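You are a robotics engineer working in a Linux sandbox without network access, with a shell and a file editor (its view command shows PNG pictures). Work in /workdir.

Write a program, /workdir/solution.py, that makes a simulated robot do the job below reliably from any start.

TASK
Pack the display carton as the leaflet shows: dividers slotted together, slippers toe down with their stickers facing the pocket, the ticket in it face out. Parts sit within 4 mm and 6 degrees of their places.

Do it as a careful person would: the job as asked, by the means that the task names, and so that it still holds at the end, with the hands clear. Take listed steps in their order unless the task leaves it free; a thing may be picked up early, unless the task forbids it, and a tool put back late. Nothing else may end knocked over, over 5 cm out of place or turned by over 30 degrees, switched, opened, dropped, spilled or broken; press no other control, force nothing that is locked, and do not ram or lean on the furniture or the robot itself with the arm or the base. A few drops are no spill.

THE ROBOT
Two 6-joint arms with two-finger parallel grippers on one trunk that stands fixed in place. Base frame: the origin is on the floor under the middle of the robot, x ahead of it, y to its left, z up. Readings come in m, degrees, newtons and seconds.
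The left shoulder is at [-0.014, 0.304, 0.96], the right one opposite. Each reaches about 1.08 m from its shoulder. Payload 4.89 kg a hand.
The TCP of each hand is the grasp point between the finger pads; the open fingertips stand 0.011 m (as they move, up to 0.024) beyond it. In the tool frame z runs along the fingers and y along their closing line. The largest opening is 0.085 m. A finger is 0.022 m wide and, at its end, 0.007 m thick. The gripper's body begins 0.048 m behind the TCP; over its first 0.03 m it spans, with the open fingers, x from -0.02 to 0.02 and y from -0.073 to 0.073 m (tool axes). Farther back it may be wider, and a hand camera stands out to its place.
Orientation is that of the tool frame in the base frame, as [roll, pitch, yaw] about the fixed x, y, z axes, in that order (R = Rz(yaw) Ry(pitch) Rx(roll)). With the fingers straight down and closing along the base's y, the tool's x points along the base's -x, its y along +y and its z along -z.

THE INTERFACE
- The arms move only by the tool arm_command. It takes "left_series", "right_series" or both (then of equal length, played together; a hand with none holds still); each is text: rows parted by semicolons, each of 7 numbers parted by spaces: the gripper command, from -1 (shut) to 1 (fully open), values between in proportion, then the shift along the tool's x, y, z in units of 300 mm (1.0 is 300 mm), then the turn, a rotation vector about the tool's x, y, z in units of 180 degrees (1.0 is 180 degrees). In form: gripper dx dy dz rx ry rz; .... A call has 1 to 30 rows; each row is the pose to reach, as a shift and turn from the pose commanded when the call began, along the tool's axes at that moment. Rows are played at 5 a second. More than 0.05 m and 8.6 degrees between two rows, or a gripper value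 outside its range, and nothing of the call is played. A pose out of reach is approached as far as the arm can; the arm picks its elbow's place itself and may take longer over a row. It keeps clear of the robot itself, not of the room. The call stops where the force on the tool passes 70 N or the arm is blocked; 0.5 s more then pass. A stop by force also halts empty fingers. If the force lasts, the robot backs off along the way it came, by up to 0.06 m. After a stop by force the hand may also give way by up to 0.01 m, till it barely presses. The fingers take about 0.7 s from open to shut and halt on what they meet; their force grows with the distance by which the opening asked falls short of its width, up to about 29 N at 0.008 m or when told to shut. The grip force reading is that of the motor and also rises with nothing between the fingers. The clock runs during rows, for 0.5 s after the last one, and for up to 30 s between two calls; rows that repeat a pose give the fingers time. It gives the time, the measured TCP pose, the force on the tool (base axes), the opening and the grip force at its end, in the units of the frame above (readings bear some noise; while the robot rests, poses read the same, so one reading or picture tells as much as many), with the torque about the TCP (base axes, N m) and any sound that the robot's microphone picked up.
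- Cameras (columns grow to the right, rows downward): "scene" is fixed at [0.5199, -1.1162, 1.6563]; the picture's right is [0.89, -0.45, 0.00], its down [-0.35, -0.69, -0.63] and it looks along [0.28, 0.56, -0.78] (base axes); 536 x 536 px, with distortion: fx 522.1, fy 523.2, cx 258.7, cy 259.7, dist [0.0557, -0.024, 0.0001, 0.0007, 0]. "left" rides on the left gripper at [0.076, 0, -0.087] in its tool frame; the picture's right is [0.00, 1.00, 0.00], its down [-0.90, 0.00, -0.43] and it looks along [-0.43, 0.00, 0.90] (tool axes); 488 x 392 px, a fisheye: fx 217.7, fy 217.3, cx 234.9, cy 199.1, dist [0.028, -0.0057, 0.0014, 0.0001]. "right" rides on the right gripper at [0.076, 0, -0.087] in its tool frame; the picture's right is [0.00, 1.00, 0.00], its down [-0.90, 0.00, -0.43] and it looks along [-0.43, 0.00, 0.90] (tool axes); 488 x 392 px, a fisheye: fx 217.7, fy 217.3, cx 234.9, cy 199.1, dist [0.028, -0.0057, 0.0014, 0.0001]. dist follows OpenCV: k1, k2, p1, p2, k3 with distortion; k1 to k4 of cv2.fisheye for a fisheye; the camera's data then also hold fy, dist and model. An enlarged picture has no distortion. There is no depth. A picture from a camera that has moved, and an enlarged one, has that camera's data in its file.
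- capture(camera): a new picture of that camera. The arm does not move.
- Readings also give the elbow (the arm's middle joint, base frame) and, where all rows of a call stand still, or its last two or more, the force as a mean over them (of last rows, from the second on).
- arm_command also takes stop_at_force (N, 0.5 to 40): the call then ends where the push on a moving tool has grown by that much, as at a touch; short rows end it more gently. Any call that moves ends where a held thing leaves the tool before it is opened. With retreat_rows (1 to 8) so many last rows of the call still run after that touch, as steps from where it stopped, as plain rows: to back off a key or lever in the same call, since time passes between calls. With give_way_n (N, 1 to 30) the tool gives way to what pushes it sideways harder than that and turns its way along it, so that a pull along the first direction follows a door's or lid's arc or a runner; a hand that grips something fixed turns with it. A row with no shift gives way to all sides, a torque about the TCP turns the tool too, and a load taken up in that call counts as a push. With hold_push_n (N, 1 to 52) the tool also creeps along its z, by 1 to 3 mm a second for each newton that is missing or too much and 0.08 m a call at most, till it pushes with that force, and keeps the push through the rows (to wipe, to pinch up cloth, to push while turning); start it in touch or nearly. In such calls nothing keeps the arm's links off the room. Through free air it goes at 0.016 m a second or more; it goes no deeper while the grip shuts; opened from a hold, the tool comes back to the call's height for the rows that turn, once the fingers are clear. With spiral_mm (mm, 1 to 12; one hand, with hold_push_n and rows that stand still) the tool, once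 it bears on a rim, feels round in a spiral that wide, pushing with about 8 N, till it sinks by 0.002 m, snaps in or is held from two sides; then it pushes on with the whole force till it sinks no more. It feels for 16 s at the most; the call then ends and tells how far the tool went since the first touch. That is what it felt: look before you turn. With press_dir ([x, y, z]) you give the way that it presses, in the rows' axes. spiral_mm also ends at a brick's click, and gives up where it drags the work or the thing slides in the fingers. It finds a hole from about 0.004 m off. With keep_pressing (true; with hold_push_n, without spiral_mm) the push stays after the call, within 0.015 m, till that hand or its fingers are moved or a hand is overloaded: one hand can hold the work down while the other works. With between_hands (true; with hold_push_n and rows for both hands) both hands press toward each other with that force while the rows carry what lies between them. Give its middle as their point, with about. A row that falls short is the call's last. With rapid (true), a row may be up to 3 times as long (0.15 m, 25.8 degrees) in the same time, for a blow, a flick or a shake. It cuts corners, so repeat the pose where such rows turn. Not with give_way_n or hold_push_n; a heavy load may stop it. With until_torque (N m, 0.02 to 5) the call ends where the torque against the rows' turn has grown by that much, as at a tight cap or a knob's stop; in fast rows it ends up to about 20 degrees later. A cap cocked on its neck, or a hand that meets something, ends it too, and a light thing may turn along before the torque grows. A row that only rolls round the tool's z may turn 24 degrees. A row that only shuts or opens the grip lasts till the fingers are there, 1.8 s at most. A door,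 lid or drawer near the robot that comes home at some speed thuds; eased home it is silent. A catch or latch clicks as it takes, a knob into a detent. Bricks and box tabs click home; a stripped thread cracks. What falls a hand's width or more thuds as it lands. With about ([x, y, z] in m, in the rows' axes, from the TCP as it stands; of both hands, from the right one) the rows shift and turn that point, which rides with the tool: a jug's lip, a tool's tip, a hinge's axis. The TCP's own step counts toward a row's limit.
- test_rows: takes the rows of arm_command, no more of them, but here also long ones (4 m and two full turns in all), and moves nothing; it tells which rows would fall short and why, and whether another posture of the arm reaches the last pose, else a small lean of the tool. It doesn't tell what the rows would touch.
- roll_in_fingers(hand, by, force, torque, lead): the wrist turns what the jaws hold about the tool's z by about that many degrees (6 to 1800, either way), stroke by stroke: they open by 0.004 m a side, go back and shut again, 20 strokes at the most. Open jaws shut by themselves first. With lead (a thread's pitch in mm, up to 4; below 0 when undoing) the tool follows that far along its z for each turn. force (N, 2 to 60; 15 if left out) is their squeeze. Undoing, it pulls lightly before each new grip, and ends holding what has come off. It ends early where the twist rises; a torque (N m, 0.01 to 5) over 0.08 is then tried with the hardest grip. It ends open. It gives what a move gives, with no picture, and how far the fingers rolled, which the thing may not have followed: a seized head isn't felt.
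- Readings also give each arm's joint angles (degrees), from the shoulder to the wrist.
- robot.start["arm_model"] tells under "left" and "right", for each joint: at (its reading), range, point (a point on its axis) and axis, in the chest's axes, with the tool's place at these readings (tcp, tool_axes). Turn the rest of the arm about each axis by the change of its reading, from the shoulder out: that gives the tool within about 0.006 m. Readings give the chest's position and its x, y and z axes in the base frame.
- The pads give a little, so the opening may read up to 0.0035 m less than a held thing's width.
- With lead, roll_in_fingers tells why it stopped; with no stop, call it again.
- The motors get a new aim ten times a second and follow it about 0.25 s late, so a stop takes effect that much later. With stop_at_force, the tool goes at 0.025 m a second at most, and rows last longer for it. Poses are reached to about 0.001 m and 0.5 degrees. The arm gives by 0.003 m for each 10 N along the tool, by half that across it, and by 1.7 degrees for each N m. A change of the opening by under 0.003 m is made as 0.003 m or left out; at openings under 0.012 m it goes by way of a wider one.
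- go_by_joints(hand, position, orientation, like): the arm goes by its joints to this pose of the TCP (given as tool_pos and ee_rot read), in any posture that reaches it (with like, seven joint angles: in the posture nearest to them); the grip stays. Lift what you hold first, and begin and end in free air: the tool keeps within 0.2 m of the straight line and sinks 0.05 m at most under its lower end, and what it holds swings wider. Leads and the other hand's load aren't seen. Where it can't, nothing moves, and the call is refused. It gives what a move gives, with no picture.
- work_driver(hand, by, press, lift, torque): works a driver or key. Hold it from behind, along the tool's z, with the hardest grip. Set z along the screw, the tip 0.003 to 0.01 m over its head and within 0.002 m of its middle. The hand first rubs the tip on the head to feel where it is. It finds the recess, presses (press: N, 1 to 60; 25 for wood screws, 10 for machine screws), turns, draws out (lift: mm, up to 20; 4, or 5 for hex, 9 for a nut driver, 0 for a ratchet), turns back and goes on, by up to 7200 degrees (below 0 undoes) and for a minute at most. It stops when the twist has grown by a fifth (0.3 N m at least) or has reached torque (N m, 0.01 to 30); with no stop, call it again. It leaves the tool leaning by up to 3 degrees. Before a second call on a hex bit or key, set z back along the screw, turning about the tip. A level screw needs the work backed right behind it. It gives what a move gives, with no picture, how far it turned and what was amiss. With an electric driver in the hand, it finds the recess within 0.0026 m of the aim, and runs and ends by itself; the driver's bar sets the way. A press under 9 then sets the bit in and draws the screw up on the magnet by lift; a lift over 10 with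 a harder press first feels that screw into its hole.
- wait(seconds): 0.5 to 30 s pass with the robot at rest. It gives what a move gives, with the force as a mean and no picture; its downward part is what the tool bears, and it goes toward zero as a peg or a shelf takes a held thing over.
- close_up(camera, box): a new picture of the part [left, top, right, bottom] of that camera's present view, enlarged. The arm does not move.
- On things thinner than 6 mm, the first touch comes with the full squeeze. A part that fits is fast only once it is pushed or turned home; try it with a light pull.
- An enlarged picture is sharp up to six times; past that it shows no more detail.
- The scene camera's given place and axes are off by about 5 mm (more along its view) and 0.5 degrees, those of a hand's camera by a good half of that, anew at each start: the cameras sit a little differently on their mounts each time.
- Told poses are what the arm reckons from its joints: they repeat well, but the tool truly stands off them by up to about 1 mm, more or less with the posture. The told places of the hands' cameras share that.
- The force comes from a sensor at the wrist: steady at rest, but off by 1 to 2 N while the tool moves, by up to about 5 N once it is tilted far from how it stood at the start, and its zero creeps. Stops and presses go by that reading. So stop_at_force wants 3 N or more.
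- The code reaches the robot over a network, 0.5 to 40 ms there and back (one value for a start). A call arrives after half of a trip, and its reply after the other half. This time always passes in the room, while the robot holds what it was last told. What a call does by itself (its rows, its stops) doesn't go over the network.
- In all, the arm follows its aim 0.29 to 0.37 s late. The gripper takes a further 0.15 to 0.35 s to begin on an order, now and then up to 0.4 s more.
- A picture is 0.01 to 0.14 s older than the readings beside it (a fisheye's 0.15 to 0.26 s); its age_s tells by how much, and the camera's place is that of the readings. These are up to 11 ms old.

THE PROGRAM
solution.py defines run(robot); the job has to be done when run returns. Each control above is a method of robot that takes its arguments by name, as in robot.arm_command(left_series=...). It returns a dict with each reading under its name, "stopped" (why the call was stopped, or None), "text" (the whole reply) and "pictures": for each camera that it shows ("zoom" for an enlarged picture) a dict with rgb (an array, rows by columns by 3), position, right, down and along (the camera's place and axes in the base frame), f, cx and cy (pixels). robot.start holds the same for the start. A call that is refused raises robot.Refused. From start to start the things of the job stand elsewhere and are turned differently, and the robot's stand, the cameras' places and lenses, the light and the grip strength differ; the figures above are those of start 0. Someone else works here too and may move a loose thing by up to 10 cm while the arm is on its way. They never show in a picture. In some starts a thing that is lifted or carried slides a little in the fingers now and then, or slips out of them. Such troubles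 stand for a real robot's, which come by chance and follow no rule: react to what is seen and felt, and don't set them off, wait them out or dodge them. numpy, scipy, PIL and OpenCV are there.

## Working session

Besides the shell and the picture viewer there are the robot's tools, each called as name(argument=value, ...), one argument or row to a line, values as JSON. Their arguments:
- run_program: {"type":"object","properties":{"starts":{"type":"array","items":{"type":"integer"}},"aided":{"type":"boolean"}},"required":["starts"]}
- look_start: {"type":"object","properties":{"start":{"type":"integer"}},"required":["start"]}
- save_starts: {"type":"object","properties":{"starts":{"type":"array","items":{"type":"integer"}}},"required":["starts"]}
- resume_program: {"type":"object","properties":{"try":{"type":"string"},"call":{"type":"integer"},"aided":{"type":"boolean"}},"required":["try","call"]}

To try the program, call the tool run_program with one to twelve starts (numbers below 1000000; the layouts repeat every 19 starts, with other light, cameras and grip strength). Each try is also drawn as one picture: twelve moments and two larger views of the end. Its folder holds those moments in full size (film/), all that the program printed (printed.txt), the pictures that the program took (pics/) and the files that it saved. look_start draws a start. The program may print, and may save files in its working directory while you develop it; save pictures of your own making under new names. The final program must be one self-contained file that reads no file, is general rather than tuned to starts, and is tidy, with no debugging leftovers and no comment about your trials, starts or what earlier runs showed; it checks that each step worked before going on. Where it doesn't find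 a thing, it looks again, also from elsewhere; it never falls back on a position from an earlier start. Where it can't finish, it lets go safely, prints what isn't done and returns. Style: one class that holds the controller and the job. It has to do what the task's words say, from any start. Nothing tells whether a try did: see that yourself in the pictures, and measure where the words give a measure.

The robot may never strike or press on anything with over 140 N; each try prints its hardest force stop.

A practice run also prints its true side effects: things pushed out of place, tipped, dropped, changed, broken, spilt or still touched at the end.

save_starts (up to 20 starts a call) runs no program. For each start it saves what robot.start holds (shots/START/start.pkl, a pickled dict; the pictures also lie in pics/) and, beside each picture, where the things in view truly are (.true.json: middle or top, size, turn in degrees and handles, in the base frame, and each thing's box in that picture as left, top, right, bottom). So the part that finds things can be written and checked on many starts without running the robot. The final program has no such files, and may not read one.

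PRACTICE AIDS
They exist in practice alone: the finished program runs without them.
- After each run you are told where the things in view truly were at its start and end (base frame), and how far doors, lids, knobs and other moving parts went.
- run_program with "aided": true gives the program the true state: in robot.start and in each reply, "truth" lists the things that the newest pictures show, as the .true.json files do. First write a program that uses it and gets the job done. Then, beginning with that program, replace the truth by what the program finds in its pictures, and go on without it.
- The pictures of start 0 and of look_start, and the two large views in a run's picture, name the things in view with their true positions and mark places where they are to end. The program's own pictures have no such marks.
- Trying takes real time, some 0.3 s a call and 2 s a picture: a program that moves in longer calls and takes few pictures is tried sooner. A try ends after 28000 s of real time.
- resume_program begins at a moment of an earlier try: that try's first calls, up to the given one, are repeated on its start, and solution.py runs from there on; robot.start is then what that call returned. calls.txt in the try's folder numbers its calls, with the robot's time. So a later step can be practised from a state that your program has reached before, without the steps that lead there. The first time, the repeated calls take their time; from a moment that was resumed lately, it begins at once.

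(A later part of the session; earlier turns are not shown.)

View /workdir/dev/sheet062.png

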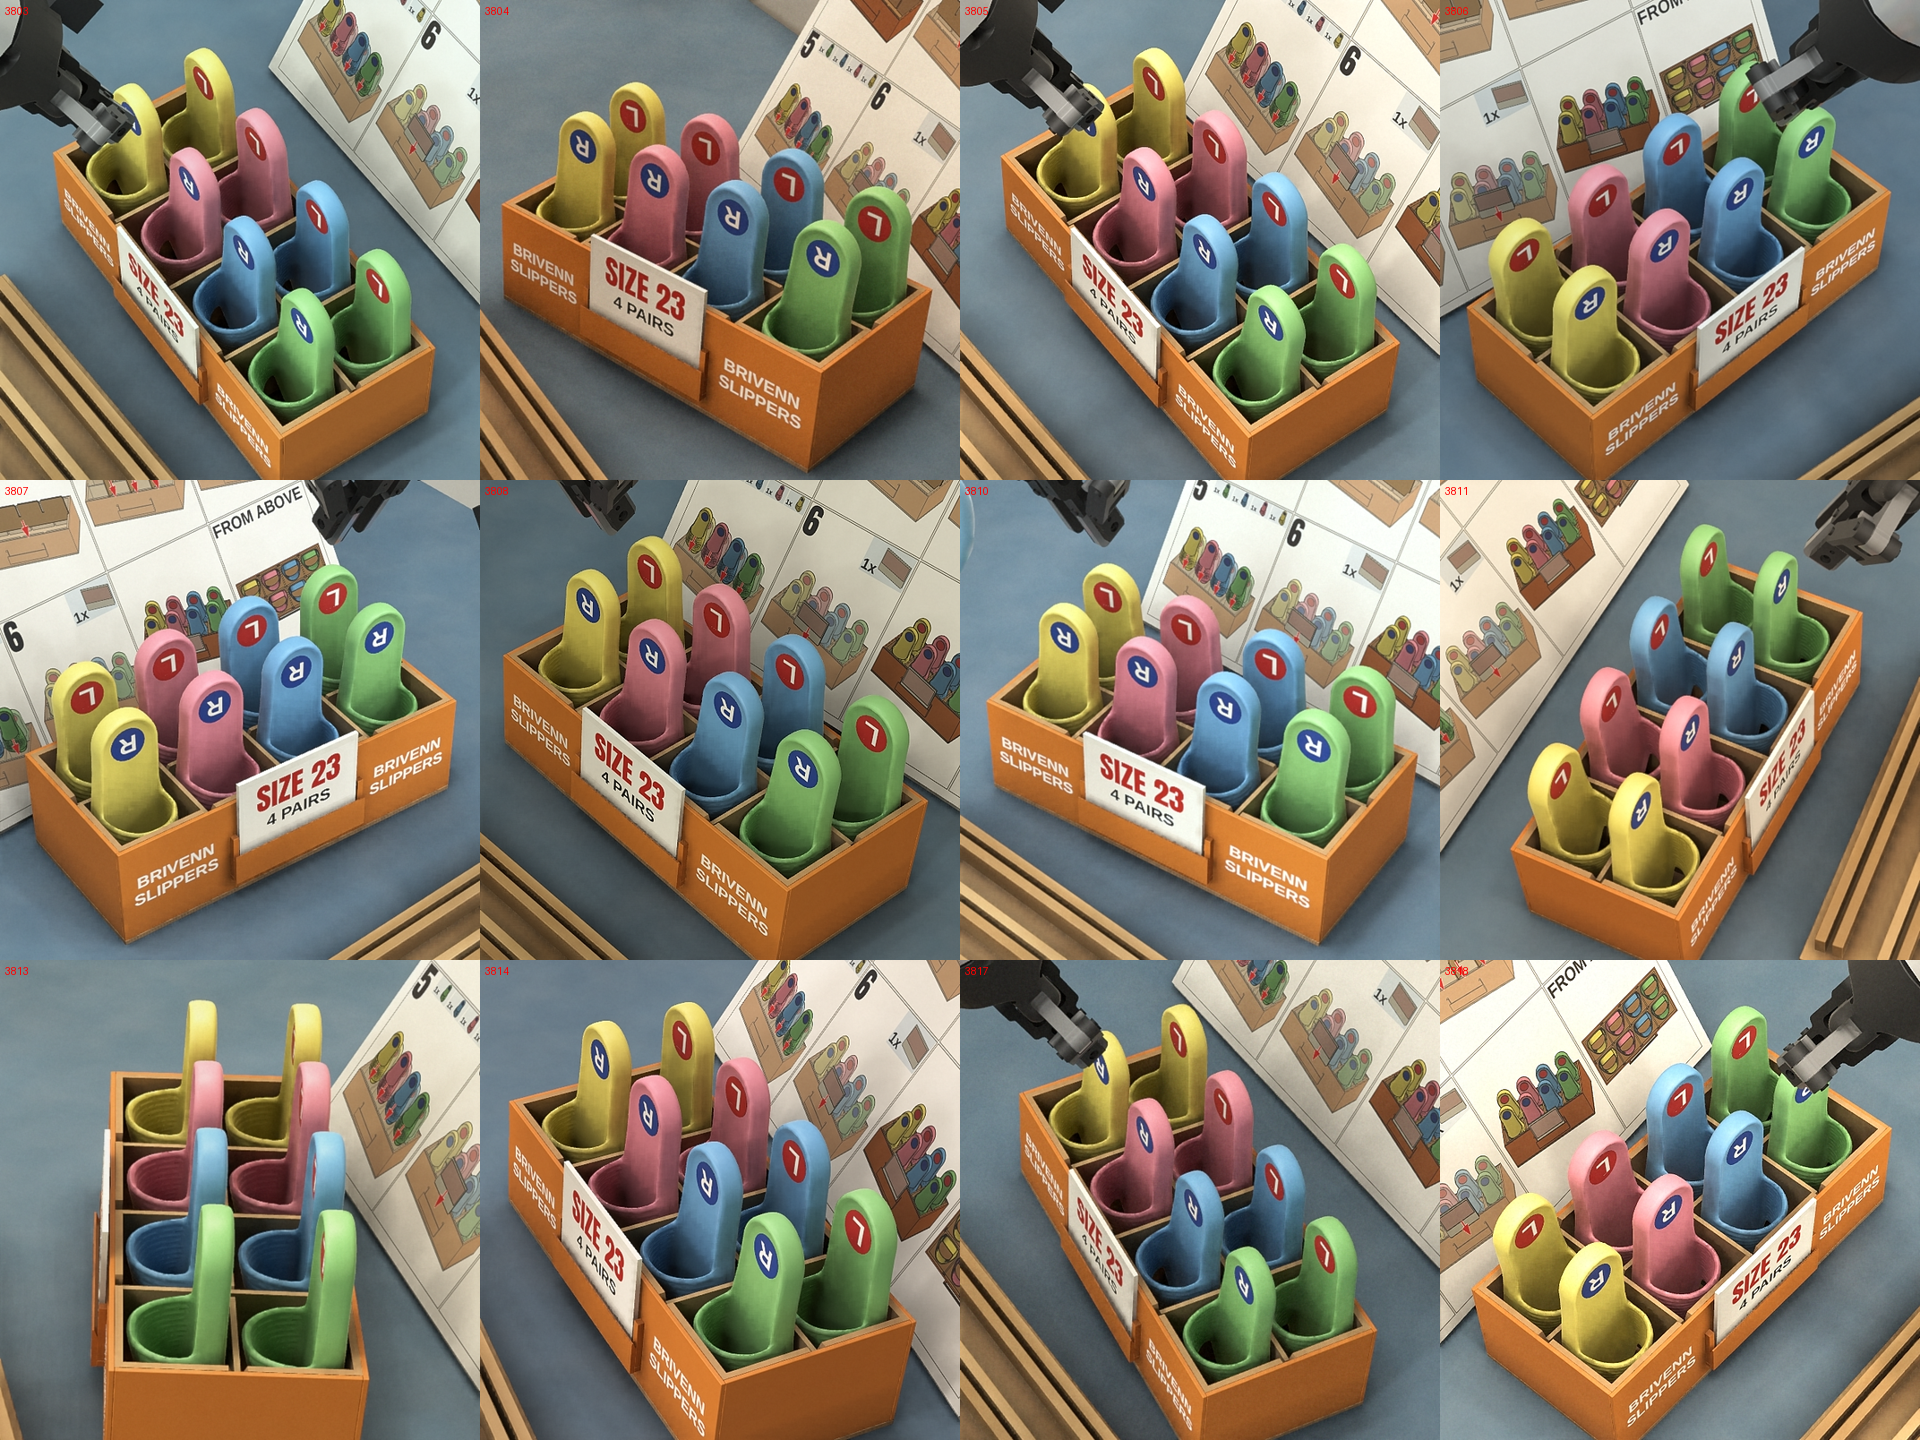

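View /workdir/runs/062_start3803/film.png

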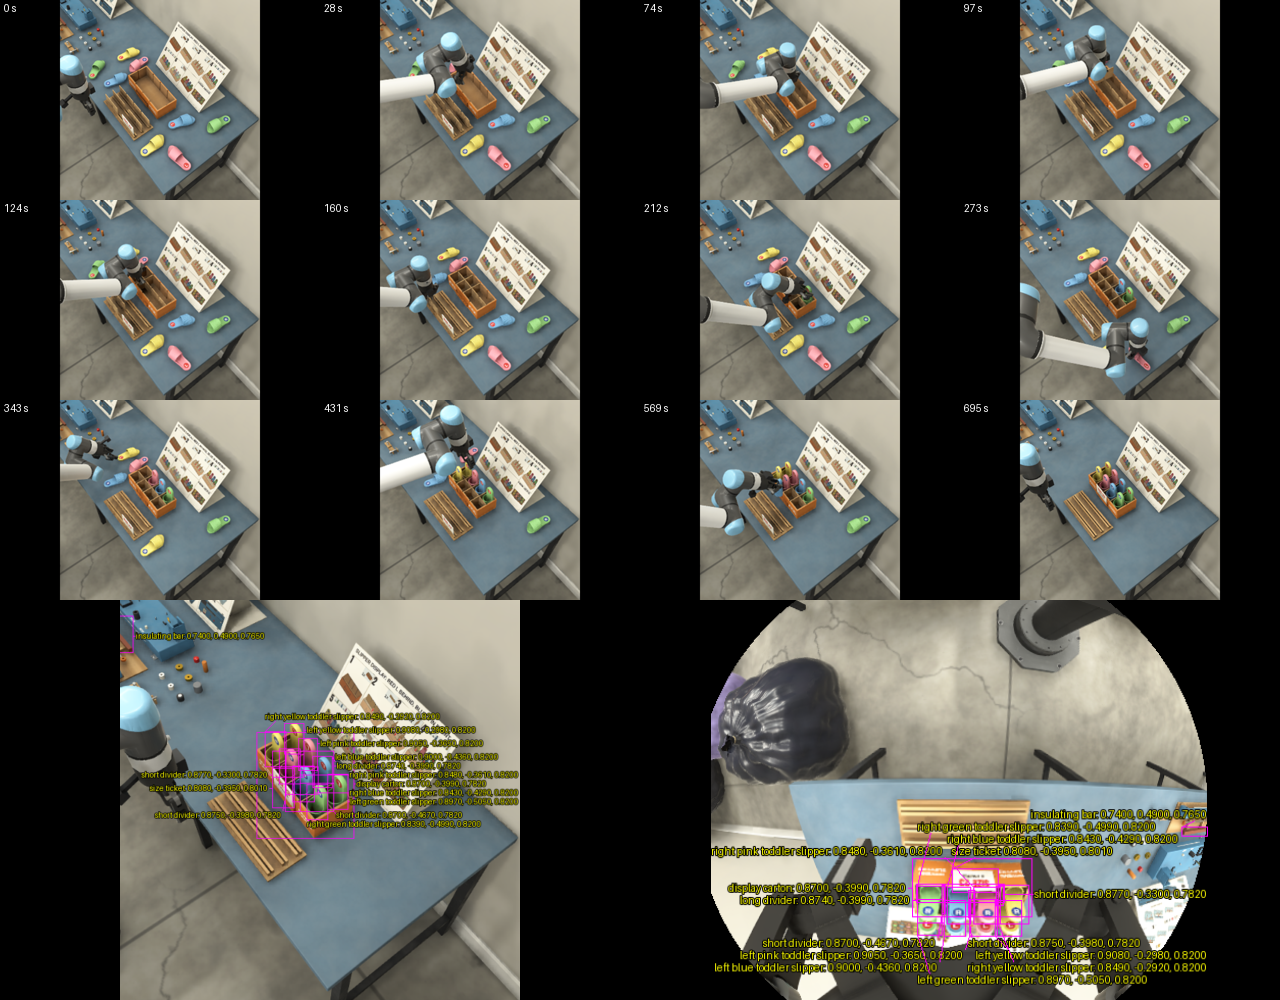

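```bash
cd /workdir && cmp solution.py runs/062_start3813/solution.py && echo same && python3 -c "import ast;ast.parse(open('solution.py').read());print('parses')" && ls runs/062_start3813/pics/*.png | tail -3
```

```text
same
parses
runs/062_start3813/pics/346_zoom.png
runs/062_start3813/pics/347_zoom.png
runs/062_start3813/pics/348_zoom.png
```

View /workdir/runs/062_start3813/pics/348_zoom.png

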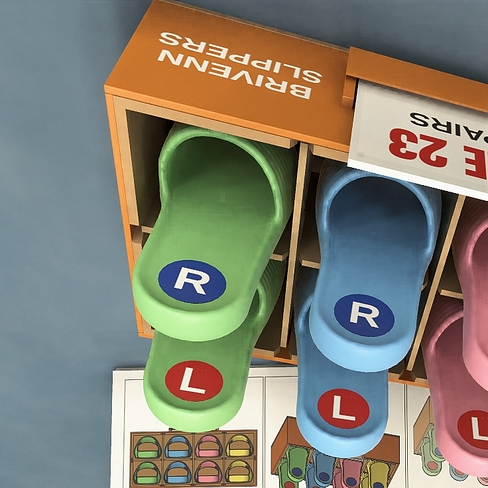

